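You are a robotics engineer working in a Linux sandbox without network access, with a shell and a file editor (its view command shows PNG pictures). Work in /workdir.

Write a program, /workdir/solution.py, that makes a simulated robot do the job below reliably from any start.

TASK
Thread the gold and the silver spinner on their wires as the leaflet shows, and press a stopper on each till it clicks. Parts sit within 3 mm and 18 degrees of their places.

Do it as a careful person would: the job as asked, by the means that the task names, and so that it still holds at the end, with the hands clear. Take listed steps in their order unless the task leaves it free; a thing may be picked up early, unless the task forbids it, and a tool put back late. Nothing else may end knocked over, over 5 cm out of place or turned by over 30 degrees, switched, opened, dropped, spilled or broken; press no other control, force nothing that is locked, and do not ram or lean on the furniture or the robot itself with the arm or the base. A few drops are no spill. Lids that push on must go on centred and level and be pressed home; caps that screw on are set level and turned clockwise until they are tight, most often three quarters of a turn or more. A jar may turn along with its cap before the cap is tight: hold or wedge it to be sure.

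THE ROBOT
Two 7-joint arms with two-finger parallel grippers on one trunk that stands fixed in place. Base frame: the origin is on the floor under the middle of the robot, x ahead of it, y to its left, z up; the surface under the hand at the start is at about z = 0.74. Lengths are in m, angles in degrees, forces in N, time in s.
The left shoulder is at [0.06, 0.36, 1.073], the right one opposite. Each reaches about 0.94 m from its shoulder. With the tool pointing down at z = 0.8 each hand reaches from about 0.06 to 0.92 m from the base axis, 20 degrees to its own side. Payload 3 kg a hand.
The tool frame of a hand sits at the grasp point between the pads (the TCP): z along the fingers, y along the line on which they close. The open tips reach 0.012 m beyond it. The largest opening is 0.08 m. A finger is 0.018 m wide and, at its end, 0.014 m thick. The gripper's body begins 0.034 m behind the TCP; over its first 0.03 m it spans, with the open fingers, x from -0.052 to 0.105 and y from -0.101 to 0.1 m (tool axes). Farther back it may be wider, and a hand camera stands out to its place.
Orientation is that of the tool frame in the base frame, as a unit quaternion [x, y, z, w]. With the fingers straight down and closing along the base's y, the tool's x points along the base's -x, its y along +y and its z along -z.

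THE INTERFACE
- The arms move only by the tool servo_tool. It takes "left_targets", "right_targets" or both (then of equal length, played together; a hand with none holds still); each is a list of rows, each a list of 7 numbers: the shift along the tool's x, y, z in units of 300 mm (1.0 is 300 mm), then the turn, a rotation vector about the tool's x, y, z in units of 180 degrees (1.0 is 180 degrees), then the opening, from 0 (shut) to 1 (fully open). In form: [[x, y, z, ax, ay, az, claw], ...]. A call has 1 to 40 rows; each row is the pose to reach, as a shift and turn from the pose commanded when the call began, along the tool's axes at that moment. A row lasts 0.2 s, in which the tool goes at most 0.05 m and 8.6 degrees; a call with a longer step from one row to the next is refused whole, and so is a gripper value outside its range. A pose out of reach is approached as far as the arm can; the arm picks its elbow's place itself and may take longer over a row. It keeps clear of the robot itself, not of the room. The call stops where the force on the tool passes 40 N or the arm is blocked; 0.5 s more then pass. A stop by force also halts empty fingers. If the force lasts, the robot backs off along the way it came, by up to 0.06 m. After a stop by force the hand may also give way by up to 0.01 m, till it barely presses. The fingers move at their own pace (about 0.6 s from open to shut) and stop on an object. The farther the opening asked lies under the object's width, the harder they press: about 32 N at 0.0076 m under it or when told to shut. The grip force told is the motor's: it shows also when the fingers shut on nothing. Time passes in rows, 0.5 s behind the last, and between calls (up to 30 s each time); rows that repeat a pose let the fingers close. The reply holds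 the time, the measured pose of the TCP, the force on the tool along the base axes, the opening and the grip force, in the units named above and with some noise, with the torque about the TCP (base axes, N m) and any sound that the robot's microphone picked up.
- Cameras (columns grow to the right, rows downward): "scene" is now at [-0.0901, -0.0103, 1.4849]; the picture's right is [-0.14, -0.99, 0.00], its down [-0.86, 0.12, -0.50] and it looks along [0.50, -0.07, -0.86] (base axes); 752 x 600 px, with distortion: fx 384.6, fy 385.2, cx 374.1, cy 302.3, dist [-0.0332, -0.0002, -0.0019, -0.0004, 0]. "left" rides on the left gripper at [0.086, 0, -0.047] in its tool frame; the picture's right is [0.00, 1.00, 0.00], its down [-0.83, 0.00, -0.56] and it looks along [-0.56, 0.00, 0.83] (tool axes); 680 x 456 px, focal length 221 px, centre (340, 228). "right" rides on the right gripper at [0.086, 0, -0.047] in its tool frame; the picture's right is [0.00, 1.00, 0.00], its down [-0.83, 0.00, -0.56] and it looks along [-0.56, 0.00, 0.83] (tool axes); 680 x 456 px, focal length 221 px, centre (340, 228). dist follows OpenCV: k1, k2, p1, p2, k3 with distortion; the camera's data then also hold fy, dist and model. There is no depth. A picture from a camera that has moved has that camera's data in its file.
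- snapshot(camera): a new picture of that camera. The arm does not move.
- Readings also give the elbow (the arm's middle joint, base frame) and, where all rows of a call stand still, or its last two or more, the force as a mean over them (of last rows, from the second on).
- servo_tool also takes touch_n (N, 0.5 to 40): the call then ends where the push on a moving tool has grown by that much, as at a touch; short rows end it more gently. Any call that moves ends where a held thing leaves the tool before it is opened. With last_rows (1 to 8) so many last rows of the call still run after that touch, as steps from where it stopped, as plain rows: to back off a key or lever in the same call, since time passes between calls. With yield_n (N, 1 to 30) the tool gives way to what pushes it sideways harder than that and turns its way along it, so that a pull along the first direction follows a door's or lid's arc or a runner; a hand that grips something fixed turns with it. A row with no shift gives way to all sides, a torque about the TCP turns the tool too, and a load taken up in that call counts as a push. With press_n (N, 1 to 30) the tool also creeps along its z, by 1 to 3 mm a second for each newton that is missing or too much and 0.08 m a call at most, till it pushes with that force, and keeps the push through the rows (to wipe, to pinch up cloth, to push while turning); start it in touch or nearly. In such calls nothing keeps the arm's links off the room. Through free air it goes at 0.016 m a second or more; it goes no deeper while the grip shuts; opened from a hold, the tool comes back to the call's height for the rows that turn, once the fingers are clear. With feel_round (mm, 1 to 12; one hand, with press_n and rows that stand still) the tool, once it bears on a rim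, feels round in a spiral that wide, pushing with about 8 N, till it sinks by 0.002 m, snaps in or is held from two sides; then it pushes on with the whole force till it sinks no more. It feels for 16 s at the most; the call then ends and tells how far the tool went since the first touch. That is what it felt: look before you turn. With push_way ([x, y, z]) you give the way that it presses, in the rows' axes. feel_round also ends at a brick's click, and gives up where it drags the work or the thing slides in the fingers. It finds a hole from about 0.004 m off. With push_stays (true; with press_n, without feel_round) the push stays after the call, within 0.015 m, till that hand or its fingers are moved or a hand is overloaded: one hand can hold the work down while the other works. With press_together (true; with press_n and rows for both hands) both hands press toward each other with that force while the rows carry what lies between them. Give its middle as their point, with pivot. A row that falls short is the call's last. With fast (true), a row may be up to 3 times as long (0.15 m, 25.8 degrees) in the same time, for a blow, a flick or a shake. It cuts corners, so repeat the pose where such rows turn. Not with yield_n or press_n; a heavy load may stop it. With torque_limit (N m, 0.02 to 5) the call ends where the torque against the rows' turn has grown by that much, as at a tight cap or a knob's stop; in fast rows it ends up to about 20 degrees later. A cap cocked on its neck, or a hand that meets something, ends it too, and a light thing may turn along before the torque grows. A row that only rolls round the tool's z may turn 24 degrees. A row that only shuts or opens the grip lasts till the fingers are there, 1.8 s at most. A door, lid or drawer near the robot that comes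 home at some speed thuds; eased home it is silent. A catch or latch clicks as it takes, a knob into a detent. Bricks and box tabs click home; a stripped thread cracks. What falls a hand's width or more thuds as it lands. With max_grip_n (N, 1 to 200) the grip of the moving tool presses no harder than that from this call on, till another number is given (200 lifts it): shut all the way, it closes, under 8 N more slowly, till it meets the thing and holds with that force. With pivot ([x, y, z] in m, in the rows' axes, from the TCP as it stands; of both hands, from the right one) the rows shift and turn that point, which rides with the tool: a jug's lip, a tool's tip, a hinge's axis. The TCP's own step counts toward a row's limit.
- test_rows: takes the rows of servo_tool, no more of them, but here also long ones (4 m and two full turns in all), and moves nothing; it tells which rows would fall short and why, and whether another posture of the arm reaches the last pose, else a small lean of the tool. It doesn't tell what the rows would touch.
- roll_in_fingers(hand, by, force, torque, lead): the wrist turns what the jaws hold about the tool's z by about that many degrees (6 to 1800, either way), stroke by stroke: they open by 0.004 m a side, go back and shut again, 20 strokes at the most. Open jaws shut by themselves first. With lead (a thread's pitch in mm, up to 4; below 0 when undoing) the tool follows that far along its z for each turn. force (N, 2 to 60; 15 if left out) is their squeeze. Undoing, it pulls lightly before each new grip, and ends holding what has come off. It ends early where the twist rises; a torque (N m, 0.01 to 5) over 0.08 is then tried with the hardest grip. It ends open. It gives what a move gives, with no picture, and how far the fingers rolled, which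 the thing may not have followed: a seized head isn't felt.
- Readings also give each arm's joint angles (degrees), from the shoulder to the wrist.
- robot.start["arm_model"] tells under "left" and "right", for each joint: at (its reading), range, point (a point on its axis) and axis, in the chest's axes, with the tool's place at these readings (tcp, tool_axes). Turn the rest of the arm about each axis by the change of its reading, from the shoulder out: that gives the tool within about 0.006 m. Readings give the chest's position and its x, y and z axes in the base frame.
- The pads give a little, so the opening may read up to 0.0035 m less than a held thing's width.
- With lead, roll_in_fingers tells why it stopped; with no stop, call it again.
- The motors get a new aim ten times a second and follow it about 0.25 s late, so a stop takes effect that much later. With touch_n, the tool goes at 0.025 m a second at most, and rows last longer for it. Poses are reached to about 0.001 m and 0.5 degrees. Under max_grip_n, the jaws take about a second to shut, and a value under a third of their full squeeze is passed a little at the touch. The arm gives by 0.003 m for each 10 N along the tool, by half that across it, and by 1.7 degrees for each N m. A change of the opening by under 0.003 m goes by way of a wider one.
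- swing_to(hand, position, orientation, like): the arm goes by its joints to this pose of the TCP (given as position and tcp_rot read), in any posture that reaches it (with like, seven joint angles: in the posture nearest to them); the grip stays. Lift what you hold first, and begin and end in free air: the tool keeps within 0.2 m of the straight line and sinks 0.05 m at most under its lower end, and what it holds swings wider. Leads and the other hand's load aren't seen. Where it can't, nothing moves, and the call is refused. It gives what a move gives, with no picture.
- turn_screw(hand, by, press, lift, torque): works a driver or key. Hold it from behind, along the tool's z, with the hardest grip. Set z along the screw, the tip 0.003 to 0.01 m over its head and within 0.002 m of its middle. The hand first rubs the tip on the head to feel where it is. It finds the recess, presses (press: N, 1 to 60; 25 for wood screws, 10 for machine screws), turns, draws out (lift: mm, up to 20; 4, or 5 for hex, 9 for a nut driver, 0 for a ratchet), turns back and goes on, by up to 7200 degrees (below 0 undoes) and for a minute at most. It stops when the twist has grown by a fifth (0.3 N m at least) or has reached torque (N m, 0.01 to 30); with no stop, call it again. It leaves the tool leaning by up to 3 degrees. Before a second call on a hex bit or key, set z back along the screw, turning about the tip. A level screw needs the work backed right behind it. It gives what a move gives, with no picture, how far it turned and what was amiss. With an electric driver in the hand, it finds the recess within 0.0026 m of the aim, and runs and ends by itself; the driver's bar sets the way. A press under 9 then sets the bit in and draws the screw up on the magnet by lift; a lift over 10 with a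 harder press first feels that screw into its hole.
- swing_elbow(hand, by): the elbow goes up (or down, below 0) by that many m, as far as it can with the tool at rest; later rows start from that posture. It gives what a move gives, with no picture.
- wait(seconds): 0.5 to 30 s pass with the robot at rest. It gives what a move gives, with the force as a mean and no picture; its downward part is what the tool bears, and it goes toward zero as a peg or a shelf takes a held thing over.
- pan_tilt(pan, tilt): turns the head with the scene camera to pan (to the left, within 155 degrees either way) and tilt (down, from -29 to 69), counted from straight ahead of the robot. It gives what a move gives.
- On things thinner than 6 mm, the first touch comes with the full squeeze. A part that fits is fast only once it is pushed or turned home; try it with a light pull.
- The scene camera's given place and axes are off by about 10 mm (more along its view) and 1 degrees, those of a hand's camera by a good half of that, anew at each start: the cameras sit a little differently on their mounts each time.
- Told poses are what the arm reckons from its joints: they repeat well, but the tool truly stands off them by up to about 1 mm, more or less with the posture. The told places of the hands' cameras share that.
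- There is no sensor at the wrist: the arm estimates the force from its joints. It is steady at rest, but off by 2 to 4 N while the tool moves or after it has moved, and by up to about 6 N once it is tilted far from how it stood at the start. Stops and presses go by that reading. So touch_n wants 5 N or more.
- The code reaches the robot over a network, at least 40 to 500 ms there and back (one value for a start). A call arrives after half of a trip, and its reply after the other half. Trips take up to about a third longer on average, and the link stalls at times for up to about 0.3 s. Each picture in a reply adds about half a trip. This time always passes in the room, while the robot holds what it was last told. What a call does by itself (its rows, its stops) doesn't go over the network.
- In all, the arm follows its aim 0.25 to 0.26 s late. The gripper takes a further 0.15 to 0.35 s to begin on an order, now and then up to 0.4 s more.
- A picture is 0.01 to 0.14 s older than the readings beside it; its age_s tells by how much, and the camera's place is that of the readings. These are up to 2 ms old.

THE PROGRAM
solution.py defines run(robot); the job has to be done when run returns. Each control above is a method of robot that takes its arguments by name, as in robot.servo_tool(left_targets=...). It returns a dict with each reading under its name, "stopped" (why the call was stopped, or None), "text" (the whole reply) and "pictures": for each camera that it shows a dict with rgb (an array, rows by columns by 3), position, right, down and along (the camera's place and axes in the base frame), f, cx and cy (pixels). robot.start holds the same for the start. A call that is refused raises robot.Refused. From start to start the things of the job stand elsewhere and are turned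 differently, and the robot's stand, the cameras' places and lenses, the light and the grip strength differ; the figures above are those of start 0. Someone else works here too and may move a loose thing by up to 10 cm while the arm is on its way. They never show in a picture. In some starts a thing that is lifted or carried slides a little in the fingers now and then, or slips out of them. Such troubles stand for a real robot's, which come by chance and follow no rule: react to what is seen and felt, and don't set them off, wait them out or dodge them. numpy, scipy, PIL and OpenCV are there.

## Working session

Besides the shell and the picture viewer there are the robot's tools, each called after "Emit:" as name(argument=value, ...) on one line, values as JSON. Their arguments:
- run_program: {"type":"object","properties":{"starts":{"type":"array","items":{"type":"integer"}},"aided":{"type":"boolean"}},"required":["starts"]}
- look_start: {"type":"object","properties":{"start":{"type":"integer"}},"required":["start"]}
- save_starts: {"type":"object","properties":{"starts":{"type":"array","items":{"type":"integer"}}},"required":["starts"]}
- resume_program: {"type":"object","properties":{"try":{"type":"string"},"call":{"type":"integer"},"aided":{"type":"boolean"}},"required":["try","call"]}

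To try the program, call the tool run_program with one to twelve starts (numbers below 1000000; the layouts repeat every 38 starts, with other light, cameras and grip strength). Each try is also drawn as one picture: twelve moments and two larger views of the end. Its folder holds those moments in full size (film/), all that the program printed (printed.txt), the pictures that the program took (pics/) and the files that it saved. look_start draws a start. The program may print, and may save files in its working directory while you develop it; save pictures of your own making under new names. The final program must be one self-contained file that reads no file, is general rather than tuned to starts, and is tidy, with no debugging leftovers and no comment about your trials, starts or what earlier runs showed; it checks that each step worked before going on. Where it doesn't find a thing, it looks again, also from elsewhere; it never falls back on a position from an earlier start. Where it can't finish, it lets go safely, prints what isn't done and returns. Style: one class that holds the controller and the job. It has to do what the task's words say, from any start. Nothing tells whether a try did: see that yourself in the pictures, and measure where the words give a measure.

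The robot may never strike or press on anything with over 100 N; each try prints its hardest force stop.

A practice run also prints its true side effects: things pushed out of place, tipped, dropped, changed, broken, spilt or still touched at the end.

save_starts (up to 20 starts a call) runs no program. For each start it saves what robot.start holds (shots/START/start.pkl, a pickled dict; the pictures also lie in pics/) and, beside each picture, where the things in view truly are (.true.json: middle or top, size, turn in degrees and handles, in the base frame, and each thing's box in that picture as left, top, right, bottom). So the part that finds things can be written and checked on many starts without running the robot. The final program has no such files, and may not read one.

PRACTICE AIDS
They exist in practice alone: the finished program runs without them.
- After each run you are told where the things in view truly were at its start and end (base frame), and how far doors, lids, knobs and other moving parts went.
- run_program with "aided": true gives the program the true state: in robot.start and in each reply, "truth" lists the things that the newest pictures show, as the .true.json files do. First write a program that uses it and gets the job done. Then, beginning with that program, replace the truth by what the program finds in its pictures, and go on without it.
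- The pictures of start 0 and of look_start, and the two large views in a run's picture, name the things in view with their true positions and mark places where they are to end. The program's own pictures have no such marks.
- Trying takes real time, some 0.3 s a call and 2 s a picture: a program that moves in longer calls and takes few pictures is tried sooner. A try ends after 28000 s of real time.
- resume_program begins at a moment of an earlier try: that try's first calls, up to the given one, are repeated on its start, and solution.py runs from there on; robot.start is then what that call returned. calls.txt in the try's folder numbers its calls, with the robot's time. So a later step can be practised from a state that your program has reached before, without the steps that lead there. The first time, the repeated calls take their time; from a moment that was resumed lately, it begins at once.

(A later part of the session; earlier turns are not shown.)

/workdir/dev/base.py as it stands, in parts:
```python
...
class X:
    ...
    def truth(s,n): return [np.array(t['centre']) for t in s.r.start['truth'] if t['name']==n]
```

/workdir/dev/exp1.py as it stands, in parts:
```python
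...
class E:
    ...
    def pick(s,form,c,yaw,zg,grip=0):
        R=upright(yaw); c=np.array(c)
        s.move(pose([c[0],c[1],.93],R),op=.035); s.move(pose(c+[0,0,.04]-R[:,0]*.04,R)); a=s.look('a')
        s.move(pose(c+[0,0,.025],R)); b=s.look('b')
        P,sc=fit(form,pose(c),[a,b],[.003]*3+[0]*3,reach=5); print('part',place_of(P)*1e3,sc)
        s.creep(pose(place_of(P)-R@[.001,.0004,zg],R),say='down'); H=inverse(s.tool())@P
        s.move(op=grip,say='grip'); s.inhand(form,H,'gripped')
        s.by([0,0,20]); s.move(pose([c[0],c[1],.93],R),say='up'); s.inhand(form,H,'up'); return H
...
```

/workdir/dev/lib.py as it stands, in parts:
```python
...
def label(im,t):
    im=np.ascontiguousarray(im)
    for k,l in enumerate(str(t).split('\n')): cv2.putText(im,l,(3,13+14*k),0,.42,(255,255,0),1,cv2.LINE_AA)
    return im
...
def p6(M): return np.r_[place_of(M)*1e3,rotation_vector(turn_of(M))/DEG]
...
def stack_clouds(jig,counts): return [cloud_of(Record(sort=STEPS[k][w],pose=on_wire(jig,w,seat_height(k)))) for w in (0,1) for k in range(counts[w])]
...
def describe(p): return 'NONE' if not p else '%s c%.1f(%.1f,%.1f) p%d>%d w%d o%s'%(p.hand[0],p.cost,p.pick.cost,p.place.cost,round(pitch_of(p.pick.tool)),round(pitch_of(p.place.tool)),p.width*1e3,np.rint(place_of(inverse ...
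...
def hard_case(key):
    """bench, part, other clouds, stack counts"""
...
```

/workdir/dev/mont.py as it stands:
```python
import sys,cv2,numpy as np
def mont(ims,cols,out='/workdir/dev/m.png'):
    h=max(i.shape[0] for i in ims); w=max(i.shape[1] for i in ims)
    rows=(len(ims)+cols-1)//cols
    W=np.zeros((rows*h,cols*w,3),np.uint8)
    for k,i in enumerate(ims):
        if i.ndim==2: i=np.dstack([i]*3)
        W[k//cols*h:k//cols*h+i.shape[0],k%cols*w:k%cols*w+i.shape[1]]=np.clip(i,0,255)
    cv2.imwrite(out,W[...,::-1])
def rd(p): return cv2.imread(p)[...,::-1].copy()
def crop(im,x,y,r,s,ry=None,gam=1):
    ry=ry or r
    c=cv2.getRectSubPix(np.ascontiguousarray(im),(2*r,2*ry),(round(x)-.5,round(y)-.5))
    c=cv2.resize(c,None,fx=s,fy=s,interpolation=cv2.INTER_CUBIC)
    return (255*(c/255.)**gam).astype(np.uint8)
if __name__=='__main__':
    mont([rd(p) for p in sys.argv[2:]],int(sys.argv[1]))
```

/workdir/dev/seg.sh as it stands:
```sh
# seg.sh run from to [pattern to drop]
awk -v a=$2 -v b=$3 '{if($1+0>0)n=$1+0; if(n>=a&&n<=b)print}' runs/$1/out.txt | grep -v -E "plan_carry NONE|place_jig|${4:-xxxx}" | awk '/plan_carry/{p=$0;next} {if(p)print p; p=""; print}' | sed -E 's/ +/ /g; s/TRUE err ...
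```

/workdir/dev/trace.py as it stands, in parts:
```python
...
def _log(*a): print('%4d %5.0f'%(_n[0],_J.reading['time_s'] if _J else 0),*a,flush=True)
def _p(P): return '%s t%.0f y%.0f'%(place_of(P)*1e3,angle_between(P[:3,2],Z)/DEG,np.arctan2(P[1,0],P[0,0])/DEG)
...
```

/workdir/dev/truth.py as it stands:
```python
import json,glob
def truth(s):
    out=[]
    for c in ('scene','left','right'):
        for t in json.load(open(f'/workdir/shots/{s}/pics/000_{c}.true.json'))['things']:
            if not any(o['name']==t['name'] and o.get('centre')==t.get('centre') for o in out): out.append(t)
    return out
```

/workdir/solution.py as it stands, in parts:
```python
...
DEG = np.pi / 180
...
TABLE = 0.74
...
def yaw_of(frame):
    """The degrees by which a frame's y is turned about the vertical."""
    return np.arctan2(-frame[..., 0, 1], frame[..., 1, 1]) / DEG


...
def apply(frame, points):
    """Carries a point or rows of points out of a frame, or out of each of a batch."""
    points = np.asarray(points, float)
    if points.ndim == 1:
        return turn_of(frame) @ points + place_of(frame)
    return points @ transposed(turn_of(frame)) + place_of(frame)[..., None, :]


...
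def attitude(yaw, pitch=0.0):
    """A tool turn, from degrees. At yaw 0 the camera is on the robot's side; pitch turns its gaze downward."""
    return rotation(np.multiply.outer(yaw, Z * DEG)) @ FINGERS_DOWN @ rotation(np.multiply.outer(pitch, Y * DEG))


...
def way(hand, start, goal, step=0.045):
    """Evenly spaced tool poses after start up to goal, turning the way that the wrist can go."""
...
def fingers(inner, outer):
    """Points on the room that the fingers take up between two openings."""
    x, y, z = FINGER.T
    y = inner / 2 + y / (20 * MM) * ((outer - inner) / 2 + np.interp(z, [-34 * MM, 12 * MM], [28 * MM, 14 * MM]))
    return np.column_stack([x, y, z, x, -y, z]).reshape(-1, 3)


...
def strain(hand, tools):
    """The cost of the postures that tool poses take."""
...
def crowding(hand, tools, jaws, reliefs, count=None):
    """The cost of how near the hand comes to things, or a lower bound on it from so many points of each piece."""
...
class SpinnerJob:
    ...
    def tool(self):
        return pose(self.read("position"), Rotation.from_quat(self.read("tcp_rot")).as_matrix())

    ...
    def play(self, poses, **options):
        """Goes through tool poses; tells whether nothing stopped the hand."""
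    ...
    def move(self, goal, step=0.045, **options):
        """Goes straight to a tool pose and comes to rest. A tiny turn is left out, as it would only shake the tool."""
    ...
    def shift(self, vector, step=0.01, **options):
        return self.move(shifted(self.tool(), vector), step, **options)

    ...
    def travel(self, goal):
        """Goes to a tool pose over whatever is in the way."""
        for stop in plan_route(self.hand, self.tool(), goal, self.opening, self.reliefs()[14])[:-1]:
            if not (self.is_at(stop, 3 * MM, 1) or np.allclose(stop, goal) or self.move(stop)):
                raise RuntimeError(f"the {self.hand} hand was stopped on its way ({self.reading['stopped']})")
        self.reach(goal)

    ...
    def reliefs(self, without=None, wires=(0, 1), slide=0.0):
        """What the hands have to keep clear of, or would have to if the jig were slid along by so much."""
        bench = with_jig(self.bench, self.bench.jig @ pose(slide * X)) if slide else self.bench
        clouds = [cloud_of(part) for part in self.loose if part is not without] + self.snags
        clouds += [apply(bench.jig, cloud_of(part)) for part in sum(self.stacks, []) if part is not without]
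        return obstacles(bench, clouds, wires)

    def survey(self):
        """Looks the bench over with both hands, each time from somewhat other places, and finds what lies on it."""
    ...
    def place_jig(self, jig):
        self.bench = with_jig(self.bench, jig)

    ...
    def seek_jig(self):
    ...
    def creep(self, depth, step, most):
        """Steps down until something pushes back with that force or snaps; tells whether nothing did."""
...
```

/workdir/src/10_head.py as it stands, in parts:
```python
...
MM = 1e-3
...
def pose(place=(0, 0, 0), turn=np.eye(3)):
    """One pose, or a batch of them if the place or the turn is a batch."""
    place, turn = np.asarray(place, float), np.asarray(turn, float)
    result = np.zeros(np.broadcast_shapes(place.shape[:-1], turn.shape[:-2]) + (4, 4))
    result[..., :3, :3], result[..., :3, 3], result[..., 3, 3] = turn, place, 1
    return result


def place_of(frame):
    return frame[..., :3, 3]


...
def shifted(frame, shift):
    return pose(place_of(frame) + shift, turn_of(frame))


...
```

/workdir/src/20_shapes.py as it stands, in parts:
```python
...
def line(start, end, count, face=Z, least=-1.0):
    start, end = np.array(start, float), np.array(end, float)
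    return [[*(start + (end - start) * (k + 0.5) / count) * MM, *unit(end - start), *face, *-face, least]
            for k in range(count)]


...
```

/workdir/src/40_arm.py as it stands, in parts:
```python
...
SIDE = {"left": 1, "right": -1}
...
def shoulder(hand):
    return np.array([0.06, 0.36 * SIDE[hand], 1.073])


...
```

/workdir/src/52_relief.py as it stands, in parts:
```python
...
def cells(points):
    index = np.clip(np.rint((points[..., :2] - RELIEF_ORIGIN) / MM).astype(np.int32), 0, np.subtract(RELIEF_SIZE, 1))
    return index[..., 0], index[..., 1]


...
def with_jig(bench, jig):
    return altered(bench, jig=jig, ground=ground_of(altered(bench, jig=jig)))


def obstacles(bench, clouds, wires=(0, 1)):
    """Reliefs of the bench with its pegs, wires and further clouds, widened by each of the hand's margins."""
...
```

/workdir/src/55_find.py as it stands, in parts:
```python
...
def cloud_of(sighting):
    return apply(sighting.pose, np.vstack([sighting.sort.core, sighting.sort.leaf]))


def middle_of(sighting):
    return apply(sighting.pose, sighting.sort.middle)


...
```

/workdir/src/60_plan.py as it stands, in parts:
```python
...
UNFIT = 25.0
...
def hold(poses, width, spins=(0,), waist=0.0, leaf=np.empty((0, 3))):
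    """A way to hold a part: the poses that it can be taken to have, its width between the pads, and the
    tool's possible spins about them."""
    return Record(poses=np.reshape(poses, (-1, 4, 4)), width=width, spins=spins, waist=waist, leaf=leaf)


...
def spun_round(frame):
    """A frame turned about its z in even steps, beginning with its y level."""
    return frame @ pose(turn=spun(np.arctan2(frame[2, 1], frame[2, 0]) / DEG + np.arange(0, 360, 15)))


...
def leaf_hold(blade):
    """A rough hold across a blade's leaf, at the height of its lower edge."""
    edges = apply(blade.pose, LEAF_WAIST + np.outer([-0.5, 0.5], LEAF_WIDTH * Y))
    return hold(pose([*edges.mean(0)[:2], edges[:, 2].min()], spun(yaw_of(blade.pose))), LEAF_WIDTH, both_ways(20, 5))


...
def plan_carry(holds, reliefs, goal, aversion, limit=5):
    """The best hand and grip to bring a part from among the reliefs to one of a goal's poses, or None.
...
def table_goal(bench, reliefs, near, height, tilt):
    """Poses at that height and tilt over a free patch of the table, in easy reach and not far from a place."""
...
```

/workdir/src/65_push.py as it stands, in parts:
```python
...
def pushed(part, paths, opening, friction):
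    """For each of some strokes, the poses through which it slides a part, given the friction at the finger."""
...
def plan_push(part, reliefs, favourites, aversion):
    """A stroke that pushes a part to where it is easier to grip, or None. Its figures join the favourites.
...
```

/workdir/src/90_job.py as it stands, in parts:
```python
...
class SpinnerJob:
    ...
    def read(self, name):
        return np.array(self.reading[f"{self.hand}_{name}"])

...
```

```bash
cd /workdir && ls runs | sed 's/_start.*//' | uniq -c | tr '\n' ' '; ls dev | tr '\n' ' '; echo; cat dev/jig2.py dev/jig3.py; ls runs | grep -E "^02[3-6]" | tr '\n' ' '
```

```text
      1 002       1 004       1 005       4 006       2 007       1 008      12 009       1 010       1 011       2 012       1 013       1 014       2 015       1 016      12 017       8 018       5 019       1 020       1 021       6 022      12 023       2 024       6 025       6 026      12 027      12 028 aim1.py aim2.py aim3.py base.py bench9.pkl bias0.py blade0.py blade1.py blade2.py blades.pkl body0.py body1.py bore0.py cal0.pkl cal0.py cal9.pkl cal9.py cal9b.pkl cases edge0.py exam0.py exam1.py exp1.py exp10.py exp2.py exp3.py exp4.py exp5.py exp6.py exp7.py exp8.py exp9.py find0.py find1.py find2.py fing0.py fix0.py found0.pkl found11.pkl found15.pkl found16.pkl found21.pkl found22.pkl found25.pkl found29.pkl found3.pkl found4.pkl found6.pkl found7.pkl grid.py hand0.py hand1.py hand2.py jig0.py jig2.py jig3.py jig4.py jig5.py l.png leaf0.pkl leaf0.py lib.py loose9.pkl m.png meas.py meas2.py miss1.py mont.py ortho0.py p37.py p44.pkl pad0.py pad9.py part0.py part1.py part2.py part3.py part4.py plan0.py plan1.py plan2.py pushlog.sh rep.py resume.txt scene0.py seg.sh show0.py slide0.py src_v1 stat1.py sub.py t1.py t2.py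 t3.py t4.py tab0.py top0.py trace.py truth.py v8.py why.py why2.py why3.py why4.py why5.py wire0.py 
exec(open('/workdir/dev/lib.py').read())
ims=[]
for s,name in ((5,'grey'),(8,'nickel'),(37,'silver bl')):
    b,L=case(s); f=max([f for f in L if f.sort.name.startswith(name)],key=lambda f:f.pose[0,3]); step=next(k for k,st in enumerate(STEPS) if any(f.sort is d for d in st))
    C=[cloud_of(g) for g in L if g is not f and any(g.sort is d for st in STEPS[step+1:] for d in st)]
    print(s,name,p6(b.jig),place_of(f.pose))
    t0=time.time()
    for dy in (-40,-20,0,20,40):
        o=[]
        for dx in (-60,-45,-30,-15,0,15,30,45,60):
            c=altered(b,jig=b.jig@pose([dx*MM,dy*MM,0])); c.ground=ground_of(c); R=obstacles(c,C+stack_clouds(c.jig,[step+1,step]))
            o.append('%6.0f'%min(awkwardness(f.sort,f.pose[None],R)[0],9999))
        print('%4d'%dy,''.join(o))
    print((time.time()-t0)/45)
    R=obstacles(b,C)[1]; im=cv2.applyColorMap(np.uint8(np.minimum(np.sqrt(R.astype(float))*25,255)),cv2.COLORMAP_BONE)[...,::-1].copy(); im[cells(cloud_of(f))]=(255,0,0)
    for h in SIDE: cv2.line(im,tuple(int(v) for v in cells(shoulder(h))[::-1]),tuple(int(v) for v in cells(place_of(f.pose))[::-1]),(0,200,0),1)
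    c=cells(place_of(f.pose)); ims.append(im[c[0]-300:c[0]+60,c[1]-200:c[1]+200][::-1,::-1])
mont(ims,3)
exec(open('/workdir/dev/lib.py').read())
for s,name in ((5,'grey'),(8,'nickel'),(8,'red')):
    b,L=case(s); f=max([f for f in L if f.sort.name.startswith(name)],key=lambda f:f.pose[0,3]); step=next(k for k,st in enumerate(STEPS) if any(f.sort is d for d in st))
    C=[cloud_of(g) for g in L if g is not f and any(g.sort is d for st in STEPS[step+1:] for d in st)]
    def RA(slide,wires=(0,1)): c=with_jig(b,b.jig@pose(slide*X)); return obstacles(c,C+stack_clouds(c.jig,[step+1,step]),wires)
    t0=time.time(); p=plan_shove(rough_holds(f),table_goal(b,RA(0),place_of(f.pose),.02,0),b.jig,0,RA,lambda h,t:0); print(s,name,p and (p.hand,p.pick.cost*3,p.slide,lean_of(p.pick.tool)),time.time()-t0)
023_start11 023_start13 023_start15 023_start16 023_start20 023_start24 023_start26 023_start27 023_start28 023_start3 023_start4 023_start6 024_start13 024_start7 025_start15 025_start16 025_start3 025_start35 025_start37 025_start7 026_start13 026_start15 026_start21 026_start3 026_start37 026_start6 
```

```bash
cd /workdir && export OMP_NUM_THREADS=1 && python - <<'E'
exec(open('/workdir/dev/lib.py').read())
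print([t for t in truth(0) if 'jig' in t['name']])
ims=[]
for key in ('5:grey','8:nickel','37:silver bl','028_start41:yellow:245'):
    b,f,C,cnt=hard_case(key); R=obstacles(b,C)[1]; im=cv2.applyColorMap(np.uint8(np.minimum(np.sqrt(R.astype(float))*25,255)),cv2.COLORMAP_BONE)[...,::-1].copy(); im[cells(cloud_of(f))]=(255,0,0)
    for h in SIDE: cv2.line(im,tuple(int(v) for v in cells(shoulder(h))[::-1]),tuple(int(v) for v in cells(place_of(f.pose))[::-1]),(0,200,0),1)
    c=cells(place_of(f.pose)); ims.append(label(im[c[0]-320:c[0]+80,c[1]-250:c[1]+250][::-1,::-1],key))
mont(ims,2)
E
cat dev/exp10.py | head -40
```

```text
[{'name': 'spinner jig', 'centre': [0.456, -0.042, 0.811], 'size': [0.2, 0.075, 0.143], 'yaw': -7.0, 'tilt': 0, 'foot_top_z': [0.74, 0.883], 'box': [346, 210, 379, 304]}]
def _main(J):
    J.survey()
    for w in (0,1):
        sort=STEPS[4][w]; J.goal_on=lambda wire:wire_goal(J.bench.jig,wire,4,J.reliefs(wires=[1-wire]))
        for k in range(7):
            _log('=====',sort.name)
            try:
                part=J.locate(sort)
                if k==0 and J.choose_plan(part,w).deed!='push': break
                plan=J.approach(part,w)
                if plan.deed=='push': J.push(part,plan); continue
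                _log('READY',plan.deed,plan.cost)
                if plan.deed=='lay': J.pick_up(part,plan); J.set_down(plan.place.tool); continue
                break
            except RuntimeError as e: _log('Setback',e); J.recover()
```

View /workdir/dev/m.png

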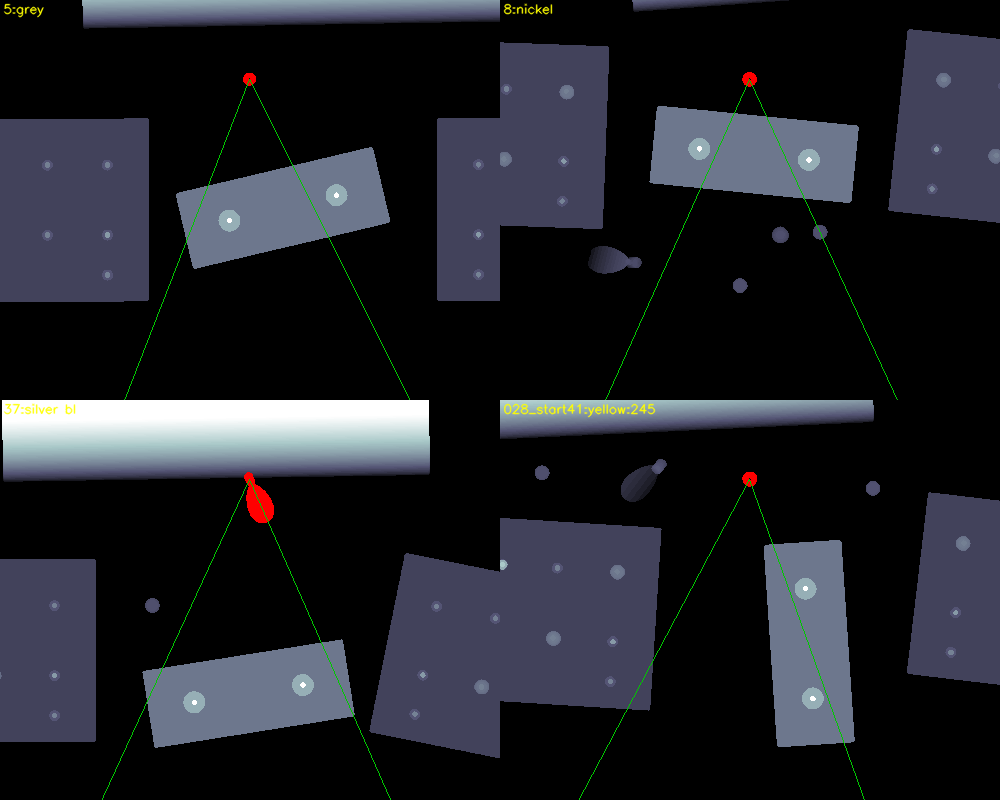

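```bash
cd /workdir && export OMP_NUM_THREADS=1 && cat > dev/jig6.py <<'E'
exec(open('/workdir/dev/lib.py').read())
b,f,C,cnt=hard_case(sys.argv[1])
def RA(jig): c=with_jig(b,jig); return obstacles(c,C+stack_clouds(jig,cnt))
G=table_goal(b,RA(b.jig),place_of(f.pose),.02,0)
for dx,dy in eval(sys.argv[2]):
    R=RA(shifted(b.jig,np.array([dx,dy,0])*MM)); r=plan_carry([hold(spun_round(pose(middle_of(f))),.02)],R,G,lambda h,t:0,UNFIT); fav=[]
    st=plan_push(f,R,fav,lambda h,t:0); l=f.sort.family=='blade' and plan_carry([leaf_hold(f)],R,G,lambda h,t:0,UNFIT)
    print(dx,dy,'poke',describe(r),'leaf',describe(l),'push',st and (st.hand,round(st.pick.cost*3,1),st.pick.opening,fav[-1],p6(pushed(f,np.array([[st.pick.tool,st.place.tool]]),st.pick.opening,.5)[0,-1])[:2]),flush=True)
E
(python dev/jig6.py "37:silver bl" "[(0,0),(-44,0),(-38,-20),(0,-44),(-200,0)]" > /tmp/a.txt 2>&1 &) ; python dev/jig6.py 8:nickel "[(0,0),(-20,0),(-35,0),(-25,-30),(-25,30)]"; sleep 15; cat /tmp/a.txt
```

```text
0 0 poke NONE leaf NONE push None
-20 0 poke NONE leaf NONE push ('right', np.float64(14.7), 0.078, array([[183.04,  24.62,  14.18,   0.89,  78.69,  -0.11,   0.59,   0.03]]), array([856.27,  17.3 ]))
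-35 0 poke l c17.1(12.3,0.5) p30>30 w20 o[-6.  9.] leaf NONE push ('left', np.float64(12.2), 0.078, array([[182.27,  19.36,  -7.64,  -0.86,  82.71,  -0.06,   0.78,   0.09]]), array([861.77,  79.56]))
-25 -30 poke NONE leaf NONE push ('right', np.float64(16.7), 0.078, array([[174.15,  20.49,   6.75,   0.22, 288.93,  -0.15,   0.68,   0.13]]), array([880.45, -54.86]))
-25 30 poke l c14.0(10.3,0.5) p30>30 w20 o[-5.  9.] leaf NONE push ('right', np.float64(11.0), 0.078, array([[191.31,  25.37,   3.83,   0.48, 281.12,   0.11,   0.61,   0.1 ]]), array([867.92, -80.75]))
0 0 poke NONE leaf NONE push None
-44 0 poke NONE leaf NONE push ('left', np.float64(35.2), 0.078, array([[341.75, -23.96,   5.56,  -1.  , 240.65,  -0.17,   0.53,   0.05]]), array([840. , -42.8]))
-38 -20 poke NONE leaf NONE push ('left', np.float64(36.5), 0.078, array([[ -2.58, -19.39,  -1.38,   0.74, 245.58,  -0.28,   0.72,   0.06]]), array([843.69, -41.35]))
0 -44 poke NONE leaf NONE push None
-200 0 poke NONE leaf NONE push ('right', np.float64(27.0), 0.006, array([[149.32,  26.62,   9.15,  -0.79, 120.47,   0.64,   0.81,   0.13]]), array([857.97,   2.15]))
```

```bash
cd /workdir && cat > dev/exp11.py <<'E'
def _main(J):
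    J.survey()
    for force,d,lean in ((12,(-30,0),20),(12,(25,0),20),(22,(-30,0),20),(15,(0,25),20),(15,(25,-25),28),(8,(-25,0),20)):
        jig=J.bench.jig; side=-np.sign(jig[0,1]); inward=-side*jig[:3,1]
        T=pose(apply(jig,np.array([0,side*26,25])*MM),attitude(np.arctan2(inward[1],inward[0])/DEG+180,lean))@pose(-12*MM*Z)
        if T[:3,2]@inward<0: T=pose(apply(jig,np.array([0,side*26,25])*MM),attitude(np.arctan2(inward[1],inward[0])/DEG+180,-lean))@pose(-12*MM*Z)
        jaws=fingers(.06,.06); T=shifted(T,(TABLE+.029-apply(T,jaws)[:,2].min())*Z); _log('tool',_p(T),strain(J.hand,T),crowding(J.hand,T,jaws,J.reliefs()))
        J.opening=.06; J.travel(shifted(T,.04*Z)); J.move(T,5*MM); J.creep(8*MM,MM,4)
        goal=shifted(J.tool(),np.array([*d,0])*MM); a=J.tool()
        J.play([*[J.tool()]*8,*way(J.hand,J.tool(),goal,2*MM),goal,goal],press_n=force,push_way=(-J.tool()[2,:3]).tolist())
        _log('pressed',force,d,'hand moved',place_of(J.tool()-a)*1e3,J.read('wrist_force'),J.reading['text'][:0]); J.shift(.03*Z); J.place_jig(shifted(jig,np.array([*d,0])*MM/2)); J.seek_jig()
        _log('JIG moved',place_of(J.bench.jig-jig)*1e3,yaw_of(J.bench.jig)-yaw_of(jig),[t['centre'] for t in _truth['now'] if 'jig' in t['name']])
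E
cat src/*.py dev/trace.py dev/exp11.py > solution.py
```

```text
(no output)
```

Emit:
run_program(starts=[8], aided=true)

```text
start 8: the program ran to its end; ended at 290 s after 137 calls; force stops 2, the hardest at 40 N; side effects: none; picture: runs/029_start8/film.png
truly, at the start (base frame, m): spinner jig middle [0.776, 0.001, 0.811], turned -96.0 degrees; red bead middle [0.892, -0.083, 0.747], turned -163.0 degrees; brass spinner body middle [0.717, 0.381, 0.753], turned -18.0 degrees; yellow bead middle [0.685, 0.264, 0.746], turned -18.0 degrees; black bead middle [0.839, 0.188, 0.76], turned 88.0 degrees; gold spinner blade middle [0.669, 0.141, 0.744], turned 85.0 degrees; orange bead middle [0.771, 0.251, 0.76], turned 88.0 degrees; green bead middle [0.752, -0.127, 0.747], turned -74.0 degrees; nickel spinner body middle [0.852, 0.005, 0.753], turned -114.0 degrees; white bead middle [0.696, -0.026, 0.746], turned -175.0 degrees; blue bead middle [0.851, -0.189, 0.76], turned -96.0 degrees; silver spinner blade middle [0.794, -0.323, 0.753], turned -54.0 degrees; pink bead middle [0.775, -0.241, 0.76], turned -96.0 degrees; wire stopper middle [0.645, 0.014, 0.746], turned 70.0 degrees; wire stopper middle [0.699, -0.066, 0.746], turned -101.0 degrees; silver spinner board middle [0.8, -0.244, 0.769], turned -96.0 degrees
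truly, at the end (base frame, m): spinner jig middle [0.776, 0.001, 0.811], turned -96.0 degrees; red bead middle [0.892, -0.083, 0.747], turned -163.0 degrees; brass spinner body middle [0.717, 0.381, 0.753], turned -18.0 degrees; yellow bead middle [0.685, 0.264, 0.746], turned -18.0 degrees; black bead middle [0.839, 0.188, 0.76], turned 88.0 degrees; gold spinner blade middle [0.669, 0.141, 0.744], turned 85.0 degrees; orange bead middle [0.771, 0.251, 0.76], turned 88.0 degrees; green bead middle [0.752, -0.127, 0.747], turned -74.0 degrees; nickel spinner body middle [0.852, 0.005, 0.753], turned -114.0 degrees; white bead middle [0.696, -0.026, 0.746], turned -175.0 degrees; blue bead middle [0.851, -0.189, 0.76], turned -96.0 degrees; silver spinner blade middle [0.794, -0.323, 0.753], turned -54.0 degrees; wire stopper middle [0.645, 0.014, 0.746], turned 70.0 degrees; wire stopper middle [0.699, -0.066, 0.746], turned -101.0 degrees; spinner leaflet middle [1.035, -0.084, 0.873], turned -86.0 degrees; gold spinner board middle [0.796, 0.25, 0.769], turned -92.0 degrees
```

```bash
cd /workdir && cat runs/029*/out.txt | cut -c1-200 | tail -50
```

```text
  36    65 place_jig [775.7   1.3 740. ] t0 y-96 
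  36    65 find_parts 14 of 14 whit:0.44 (74s)
  36    65 tool [745.8   4.2 783.4] t160 y-6 0.44675913468048734 0.0
  46   116 creep False 783.0:0/0 781.9:-1/1 780.9:0/1 780.0:1/2 779.6:3/2 779.6:4/2
  47   122 pressed 12 (-30, 0) hand moved [-29.8  -0.1 -25. ] [-5.8  2.  11.8] 
  48   124 place_jig [760.7   1.3 740. ] t0 y-96 
  55   135 place_jig [776.1   1.  740. ] t0 y-95 
  55   135 place_jig [776.1   1.  740. ] t0 y-95 
  55   135 JIG moved [ 0.3 -0.3 -0. ] 0.09647618048252582 [[0.776, 0.001, 0.811]]
  55   135 tool [746.1   3.9 783.4] t160 y-5 0.445282791293766 0.0
  65   156 creep False 782.5:0/0 781.3:0/1 780.4:0/0 779.9:1/0 779.8:3/0 779.7:4/1 779.7:6/2
  66   156   ! row 12 (left hand): F passed its limit at 40 N (the readings are None [748.    1.4 779.6] [-1.9, 0.3, 1.0]
  66   159 pressed 12 (25, 0) hand moved [ 1.9 -1.9 -0.1] [-1.9  0.3  1. ] 
  67   162 place_jig [788.6   1.  740. ] t0 y-95 
  71   166 place_jig [775.8   1.2 740. ] t0 y-96 
  71   166 place_jig [775.8   1.2 740. ] t0 y-96 
  71   166 JIG moved [-0.3  0.2 -0. ] -0.02468130081494735 [[0.776, 0.001, 0.811]]
  71   166 tool [745.8   4.1 783.4] t160 y-6 0.4458590515889841 0.0
  80   182 creep False 782.3:0/0 781.2:-0/1 780.2:2/1 779.7:1/1 779.7:3/2 779.7:5/2
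  81   188 pressed 22 (-30, 0) hand moved [-28.2   0.8 -24.9] [-4.   2.9 20.8] 
  82   190 place_jig [760.8   1.2 740. ] t0 y-96 
  86   194 place_jig [776.3   1.3 740. ] t0 y-96 
  86   194 place_jig [776.3   1.3 740. ] t0 y-96 
  86   194 JIG moved [ 0.5  0.1 -0. ] -0.03773437103370725 [[0.776, 0.001, 0.811]]
  86   194 tool [746.3   4.2 783.4] t160 y-6 0.44634127397354184 0.0
  96   212 creep False 782.9:0/0 781.9:1/0 781.0:0/1 779.8:-0/0 779.6:1/1 779.6:4/1 779.6:5/2
  97   218 pressed 15 (0, 25) hand moved [ 0.9 20.5  0.1] [-3.6 -4.4 13.3] 
  98   220 place_jig [776.3  13.8 740. ] t0 y-96 
 102   224 place_jig [776.    1.2 740. ] t0 y-96 
 102   224 place_jig [776.    1.3 740. ] t0 y-96 
 102   224 JIG moved [-0.3 -0.1  0. ] -0.060816927071925875 [[0.776, 0.001, 0.811]]
 102   224 tool [744.5   4.4 783.8] t152 y-6 0.6814074870513347 0.0
 110   239 creep False 782.7:0/0 781.6:-0/1 780.8:-1/0 780.3:1/0 780.3:3/1
 111   239   ! row 11 (left hand): F passed its limit at 40 N (the readings are None [744.4   1.  780. ] [0.3, 1.3, 1.3]
 111   242 pressed 15 (25, -25) hand moved [ 0.2 -3.  -0.3] [0.3 1.3 1.3] 
 112   244 place_jig [788.5 -11.2 740. ] t0 y-96 
 116   248 place_jig [775.8   2.5 740. ] t0 y-96 
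 116   248 place_jig [775.8   2.5 740. ] t0 y-96 
 116   248 JIG moved [-0.2  1.2  0. ] -0.00942461785993487 [[0.776, 0.001, 0.811]]
 116   248 tool [745.8   5.4 783.4] t160 y-6 0.44845284740620206 0.0
 125   265 creep False 782.0:0/0 780.9:-1/1 780.0:0/1 779.7:1/1 779.7:2/1 779.7:3/1
 126   270 pressed 8 (-25, 0) hand moved [-25.1  -0.1 -19. ] [-1.3 -1.   0. ] 
 127   272 place_jig [763.3   2.5 740. ] t0 y-96 
 137   289 place_jig [776.    0.6 740. ] t0 y-96 
 137   289 place_jig [776.    0.6 740. ] t0 y-96 
 137   289 JIG moved [ 0.2 -1.9 -0. ] -0.00909565598125539 [[0.776, 0.001, 0.811]]
 137   289 END cpu 90 [0, 0]
```

```bash
cd /workdir && export OMP_NUM_THREADS=1 && cp -r src old/src_028 && cat dev/sub.py && cat src/10_head.py | sed -n 1,140p
```

```text
def sub(f,a,b):
    import glob
    f=glob.glob(f'/workdir/src/{f}*')[0] if f[0].isdigit() else f
    s=open(f).read(); assert s.count(a)==1,(f,a,s.count(a)); open(f,'w').write(s.replace(a,b))

def cut(f,a,b,new):
    import glob
    f=glob.glob(f'/workdir/src/{f}*')[0] if f[0].isdigit() else f
    s=open(f).read(); assert s.count(a)==1,(f,a,s.count(a)); i=s.index(a); j=s.index(b,i+1) if b else len(s); open(f,'w').write(s[:i]+new+s[j:])
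"""Threads the gold and the silver pike spinner on the jig's wires and caps them.

All lengths are in metres and all poses are 4 x 4 matrices in the base frame,
unless a name or a docstring says otherwise.
"""
import itertools
from types import SimpleNamespace as Record

import cv2
import numpy as np
from scipy import ndimage
from scipy.optimize import least_squares
from scipy.spatial.transform import Rotation

MM = 1e-3
DEG = np.pi / 180
X, Y, Z = np.eye(3)
TABLE = 0.74


# ---------------------------------------------------------------- geometry

def dot(a, b):
    return np.einsum("...i,...i->...", a, b)


def length(vector):
    return np.sqrt(dot(vector, vector))


def unit(vector):
    return vector / (length(vector)[..., None] + 1e-12)


def rotation(vector):
    return Rotation.from_rotvec(vector).as_matrix()


def spun(degrees):
    """Turns about z."""
    return rotation(np.multiply.outer(degrees, DEG * Z))


def yawed_rolled_tilted(degrees):
    return Rotation.from_euler("ZXY", degrees * DEG).as_matrix()


def rotation_vector(matrix):
    return Rotation.from_matrix(matrix).as_rotvec()


def angle_between(a, b):
    return np.arccos(np.clip(dot(unit(a), unit(b)), -1, 1))


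def pose(place=(0, 0, 0), turn=np.eye(3)):
    """One pose, or a batch of them if the place or the turn is a batch."""
    place, turn = np.asarray(place, float), np.asarray(turn, float)
    result = np.zeros(np.broadcast_shapes(place.shape[:-1], turn.shape[:-2]) + (4, 4))
    result[..., :3, :3], result[..., :3, 3], result[..., 3, 3] = turn, place, 1
    return result


def place_of(frame):
    return frame[..., :3, 3]


def turn_of(frame):
    return frame[..., :3, :3]


def yaw_of(frame):
    """The degrees by which a frame's y is turned about the vertical."""
    return np.arctan2(-frame[..., 0, 1], frame[..., 1, 1]) / DEG


def transposed(matrices):
    return np.ascontiguousarray(np.swapaxes(matrices, -1, -2))


def inverse(frame):
    return np.linalg.inv(frame)


def apply(frame, points):
    """Carries a point or rows of points out of a frame, or out of each of a batch."""
    points = np.asarray(points, float)
    if points.ndim == 1:
        return turn_of(frame) @ points + place_of(frame)
    return points @ transposed(turn_of(frame)) + place_of(frame)[..., None, :]


def shifted(frame, shift):
    return pose(place_of(frame) + shift, turn_of(frame))


def altered(record, **changes):
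    return Record(**{**vars(record), **changes})


def grid(*axes):
    return np.stack(np.meshgrid(*axes, indexing="ij"), -1).reshape(-1, len(axes))


def spaced(low, high, step):
    return np.linspace(low, high, 1 + int(np.ceil(np.linalg.norm(np.subtract(high, low)) / step)))


def square(half, step):
    """Points that fill a level square."""
    return grid(*[spaced(-half, half, step)] * 2, [0])
```

```bash
cd /workdir && for a in "39 713 770" "68 376 424" "72 373 466" "44 575 603"; do set -- $a; echo "--- $a"; W=150 sh dev/seg.sh 028_start$1 $2 $3 "sight " | head -22; done
```

```text
--- 39 713 770
 713 1435 ===== silver blade
 722 1448 find_parts 5 of 1 silv:0.37 (37s)
 722 1448 plan_carry l c17.2(1.1,13.9) p-22>100 w7 o[-0. 9.] 
 726 1484 left hand would fall short: row 14, 15, 16 (row 14: joint 2, 7 at its end (1 is at the shoulder); short by 0.025 m and 25.0 degrees; another
 726 1484 can_reach NO 
 752 1529 plan_carry l c15.4(0.3,14.1) p-21>100 w7 o[1.5 7. ] 
 758 1542 set_jaws width 7.3 F[2. 0.3 1.4] 
Setback: the left hand didn't arrive (it fell short).
 768 1566 ===== silver blade
--- 68 376 424
 376 564 fit_jig True 0.62 [492.8 -3.8 740. ] t0 y-168 
 376 564 sight_on_wire blue bead 0.77 dz-0.6 [439.2 -14.8 845.3] t0 y-168 E [0.2 0.2 0.3] t0 y-89 
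 376 564 ===== gold blade
 405 605 plan_carry r c4.2(0.3,2.0) p10>50 w7 o[-3. 8.] 
 411 614 set_jaws width 7.0 F[-0.6 -1.5 -0.4] 
Setback: the right hand didn't arrive (it fell short).
 422 636 ===== gold blade
--- 72 373 466
 373 514 fit_jig True 0.59 [583.7 10.2 740. ] t0 y-168 
 373 514 sight_on_wire blue bead 0.74 dz-0.4 [529.7 -0.8 845.5] t0 y-168 E [ 0.7 -0.8 0.5] t0 y-86 
 373 514 ===== gold blade
 400 551 plan_carry l c6.7(2.5,1.6) p-1>40 w7 o[-3. 9.] 
 406 560 set_jaws width 7.1 F[-0.8 0.5 -0.1] 
Setback: the left hand didn't arrive (it fell short).
 417 582 ===== gold blade
 446 625 plan_carry l c3.8(0.5,2.0) p-1>40 w7 o[-3. 7.] 
 452 634 set_jaws width 7.1 F[0.4 0.4 0.8] 
Setback: the left hand didn't arrive (it fell short).
 464 658 ===== gold blade
--- 44 575 603
 582 975 plan_carry r c6.6(1.2,2.0) p-4>40 w7 o[-4.5 9. ] 
 588 984 set_jaws width 6.4 F[-1. 1.3 7.7] 
Setback: the right hand didn't arrive (it fell short).
 601 1008 ===== silver blade
```

```bash
cd /workdir && export OMP_NUM_THREADS=1 && sed -n 411,423p runs/028_start68/calls.txt | tr '\n' ';'; echo; sed -n 406,418p runs/028_start72/calls.txt | tr '\n' ';'; echo; sed -n 452,464p runs/028_start72/calls.txt | tr '\n' ';'; echo;  W=150 sh dev/seg.sh 028_start72 464 520 "sight " | head -12; W=150 sh dev/seg.sh 028_start68 422 480 "sight " | head -8; grep -c "fell short" runs/02[3-7]*/out.txt | grep -v ":0"
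```

```text
411 614.3 s servo_tool;412 616.6 s servo_tool;413 616.9 s test_rows;414 618.6 s servo_tool;415 623.3 s servo_tool;416 624.2 s servo_tool;417 625.9 s servo_tool;418 626.1 s test_rows;419 628.7 s servo_tool;420 632.0 s servo_tool;421 633.7 s servo_tool;422 635.6 s servo_tool;423 636.1 s test_rows;
406 560.4 s servo_tool;407 562.5 s servo_tool;408 562.7 s test_rows;409 564.1 s servo_tool;410 566.7 s servo_tool;411 568.5 s servo_tool;412 568.7 s test_rows;413 573.6 s servo_tool;414 575.3 s servo_tool;415 578.5 s servo_tool;416 580.1 s servo_tool;417 581.9 s servo_tool;418 583.8 s servo_tool;
452 633.9 s servo_tool;453 636.1 s servo_tool;454 636.2 s test_rows;455 638.1 s servo_tool;456 642.6 s servo_tool;457 643.4 s servo_tool;458 644.6 s servo_tool;459 644.7 s test_rows;460 649.7 s servo_tool;461 651.4 s servo_tool;462 654.6 s servo_tool;463 656.2 s servo_tool;464 657.9 s servo_tool;
 464 658 ===== gold blade
 490 693 plan_carry l c3.8(0.6,1.1) p-11>30 w7 o[-1.5 9. ] 
 496 701 set_jaws width 7.1 F[ 0.8 0.6 -0.3] 
 503 712 fit_jig True 0.68 [583.6 10.5 740. ] t0 y-168 
 506 716 sight_in_hand 0.23 moved [-0. 0. -0.] turned [-0. 0. -0.] E [0. 0.1 0.1] t1 y41 
 506 716 sight_in_hand 0.23 moved [-0. 0. -0.] turned [-0. 0. -0.] E [0. 0.1 0.1] t1 y41 
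 506 716 sight_in_hand 0.27 moved [0. 0. 0.] turned [-2.5 1.3 4.4] E [ 0.2 -1. 0.6] t1 y41 
 506 716 fit_jig True 0.71 [583.7 10.6 740. ] t0 y-168 
 513 725 creep True 897.4:0/0 895.4:-1/2 893.4:0/1 891.3:-1/2 889.5:0/1
 422 636 ===== gold blade
 448 670 plan_carry r c3.1(0.3,1.6) p0>40 w7 o[-3. 7.] 
 454 679 set_jaws width 7.0 F[-1.3 -2.3 -0.2] 
 459 686 fit_jig True 0.72 [492.5 -3.4 740. ] t0 y-168 
 462 690 sight_in_hand 0.24 moved [-0. 0. -0.] turned [-0. 0. -0.] E [-0.2 0.2 -0.2] t0 y12 
 462 690 sight_in_hand 0.24 moved [-0. 0. -0.] turned [-0. 0. -0.] E [-0.2 0.2 -0.2] t0 y12 
 462 690 sight_in_hand 0.33 moved [-0.1 0. -0.1] turned [ 9.4 1.7 -11.7] E [0.2 3.6 0.6] t0 y12 
 462 690 fit_jig True 0.78 [492.6 -3.4 740. ] t0 y-168 
```

```bash
cd /workdir && W=150 sh dev/seg.sh 028_start39 256 375 "fit_jig|sight_in|creep" | head -40; echo; W=150 sh dev/seg.sh 028_start39 590 715 "fit_jig|sight_in" | head -50;
```

```text
 256 430 sight_on_wire yellow bead 0.60 dz-1.6 [605.4 10.2 832.6] t0 y11 E [-0.6 -0.8 -1.4] t0 y-153 
 256 430 ===== white bead
 256 430 plan_carry l c6.4(3.1,0.7) p-30>-30 w14 o[3. 9.] (7s)
 258 430 choose_plan lay 7.1 (8s)
 262 446 sight 0.28/0.28 b0.40 [482.8 14.3 771.4] t72 y26 E [-73.2 265.3 16.4] t0 y121 
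 265 451 sight 0.24/0.28 b0.35 [478.5 16.6 770.8] t72 y-32 E [-77.5 267.6 15.8] t0 y121 
 268 456 sight 0.18/0.11 b0.41 [478.5 16.6 770.8] t66 y-8 E [-77.5 267.6 15.8] t0 y121 
Setback: the white bead isn't where it was seen.
 270 461 ===== white bead
 286 485 find_parts 9 of 1 grey:0.44 whit:0.31 (3s)
 286 485 plan_carry l c3.0(0.4,0.5) p10>10 w14 o[-0. 9.] 
 288 485 choose_plan lay 4.4 (3s)
 292 499 sight 0.33/0.33 b0.26 [539. 218.5 755.4] t30 y4 E [-17. 469.5 0.4] t0 y121 
 295 503 sight 0.26/0.17 b0.56 [539. 218.4 755.2] t30 y4 E [-17. 469.4 0.2] t0 y121 
 298 507 sight 0.22/0.11 b0.72 [538.9 218.2 755.1] t52 y13 E [-17.1 469.2 0.1] t0 y121 
 303 516 sight 0.15/-0.80 b0.65 [539.1 218.3 754.8] t47 y11 E [-16.9 469.3 -0.2] t0 y121 
Setback: the white bead isn't where it was seen.
 305 520 ===== white bead
 314 532 find_parts 8 of 1 grey:0.44 
 348 597 find_parts 9 of 9 grey:0.44 grey:0.42 whit:0.27 (72s)
 348 597 plan_carry l c17.4(11.4,2.4) p60>60 w14 o[-6. 8.] (11s)
 352 632 plan_push l c4.6 o78 lean30 by [-108.1 49.2] -> [407.6 58.8 771. ] t40 y-1 (36s)
 354 632 choose_plan push 8.0 (50s)
 357 669 sight 0.23/0.23 b0.33 [506.9 22.4 771.4] t22 y2 E [-49.1 273.4 16.4] t0 y121 
 360 674 sight 0.16/0.05 b0.36 [506.7 22.6 771.1] t80 y-45 E [-49.3 273.6 16.1] t0 y121 
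Setback: the white bead isn't where it was seen.
 362 678 ===== white bead

 590 1081 sight_on_wire gold blade 0.61 dz-1.0 [605.4 10.3 855.6] t9 y17 E [-1. -0.7 -1. ] t9 y17 
 590 1081 ===== silver blade
 590 1081 plan_carry r c5.9(3.1,1.5) p0>0 w24 o[0. 8.] 
 594 1092 plan_push r c5.6 o78 lean2 by [-79.7 -45.3] -> [714.6 -28. 746.7] t41 y-148 (28s)
 596 1092 choose_plan push 8.4 (32s)
 598 1125 sight 0.40/0.40 b0.00 [746.4 -7.8 746.1] t47 y-108 E [ 0.4 -1.3 1.9] t40 y-102 
 601 1129 sight 0.38/0.34 b-0.01 [746.3 -6.7 746.7] t42 y-105 E [ 0.1 -0.1 0.6] t40 y-102 
 604 1133 sight 0.39/0.38 b-0.01 [746.1 -6.9 747. ] t42 y-104 E [ 0.1 -0.3 0.9] t40 y-102 
 609 1142 sight 0.44/0.51 b-0.05 [746.2 -6.3 746.7] t40 y-103 E [-0. 0.3 0.3] t40 y-102 
 609 1142 plan_carry r c5.3(3.2,0.7) p0>0 w24 o[0. 8.] 
 611 1142 plan_push r c4.0 o78 lean2 by [-77.6 -50.5] -> [719.6 -30.1 746.7] t40 y-147 (28s)
 613 1142 choose_plan push 7.8 (33s)
 616 1183 sight 0.44/0.41 b-0.07 [746.2 -6.3 746.8] t40 y-103 E [-0. 0.4 0.3] t40 y-102 
 618 1186 sight 0.42/0.31 b-0.07 [746.2 -6.3 746.7] t40 y-103 E [0. 0.3 0.2] t40 y-102 
 621 1191 sight 0.41/0.29 b-0.08 [746.2 -6.4 746.7] t40 y-103 E [-0. 0.3 0.2] t40 y-102 
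 621 1191 plan_carry r c5.5(3.3,0.8) p0>0 w24 o[0. 8.] 
 623 1191 plan_push r c3.3 o78 lean2 by [-77.2 -49.6] -> [719.2 -29.9 746.7] t40 y-147 (27s)
 625 1191 choose_plan push 7.6 (31s)
 633 1238 creep True 756.7:0/0 755.8:0/2 754.7:1/1 754.0:-0/1 753.8:2/1
 637 1248 ===== silver blade
 647 1263 find_parts 5 of 1 (59s)
 647 1263 plan_carry r c3.9(0.7,0.7) p0>0 w24 o[0. 9.] 
 649 1263 choose_plan lay by the leaf 6.7 
 652 1300 sight 0.45/0.45 b0.00 [730.2 -13.1 746.4] t44 y-126 E [-0.7 -0.2 0.9] t40 y-135 
 655 1304 sight 0.49/0.48 b0.00 [730.4 -13.1 746.5] t43 y-128 E [-0.6 -0.2 0.6] t40 y-135 
 658 1308 sight 0.49/0.46 b0.00 [730.8 -13.1 746.2] t42 y-132 E [-0.2 -0.2 0.1] t40 y-135 
 663 1318 sight 0.45/0.30 b-0.20 [731. -13. 746.1] t41 y-134 E [ 0. -0.1 -0.3] t40 y-135 
 663 1318 plan_carry r c3.7(0.7,0.7) p0>0 w24 o[0. 9.] 
 665 1318 choose_plan lay by the leaf 6.7 
 669 1329 sight 0.43/0.35 b-0.20 [731. -13. 746.] t41 y-134 E [ 0. -0.1 -0.3] t40 y-135 
 672 1334 sight 0.46/0.50 b-0.23 [731. -13. 746.] t41 y-134 E [ 0.1 -0. -0.3] t40 y-135 
 675 1338 sight 0.46/0.44 b-0.25 [731.1 -13. 746.1] t41 y-134 E [ 0.1 -0. -0.2] t40 y-135 
 675 1338 plan_carry r c3.4(0.3,0.7) p0>0 w24 o[0. 9.] 
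 677 1338 choose_plan lay by the leaf 6.3 
 681 1351 set_jaws width 22.1 F[-0.9 -1.3 1.6] 
 685 1358 ! row 4 (right hand): the held thing left the tool thud, thud [459.6 110.6 871.7] [0.1, -0.7, 0.0]
Setback: the silver blade is not in the fingers.
 687 1364 ===== silver blade
 696 1376 find_parts 5 of 1 silv:0.32 (56s)
 696 1376 plan_carry r c14.7(1.3,11.7) p-24>100 w7 o[1.5 7. ] 
 700 1412 sight 0.32/0.37 b-0.29 [543.3 247.5 753.1] t99 y-40 E [ 82.1 -133.4 14.8] t120 y-85 
 703 1416 sight 0.26/0.29 b-0.16 [543.2 251.4 752.9] t89 y-44 E [ 81.6 -130.6 11.5] t120 y-85 
 706 1420 sight 0.24/0.27 b-0.38 [543.8 257.1 753.5] t81 y-134 E [ 85. -125.4 10.4] t120 y-85 
 711 1430 sight 0.17/0.08 b-0.78 [545.9 258.3 759.3] t122 y-65 E [ 85.7 -124.5 9.8] t120 y-85 
Setback: the silver blade isn't where it was seen.
 713 1435 ===== silver blade
```

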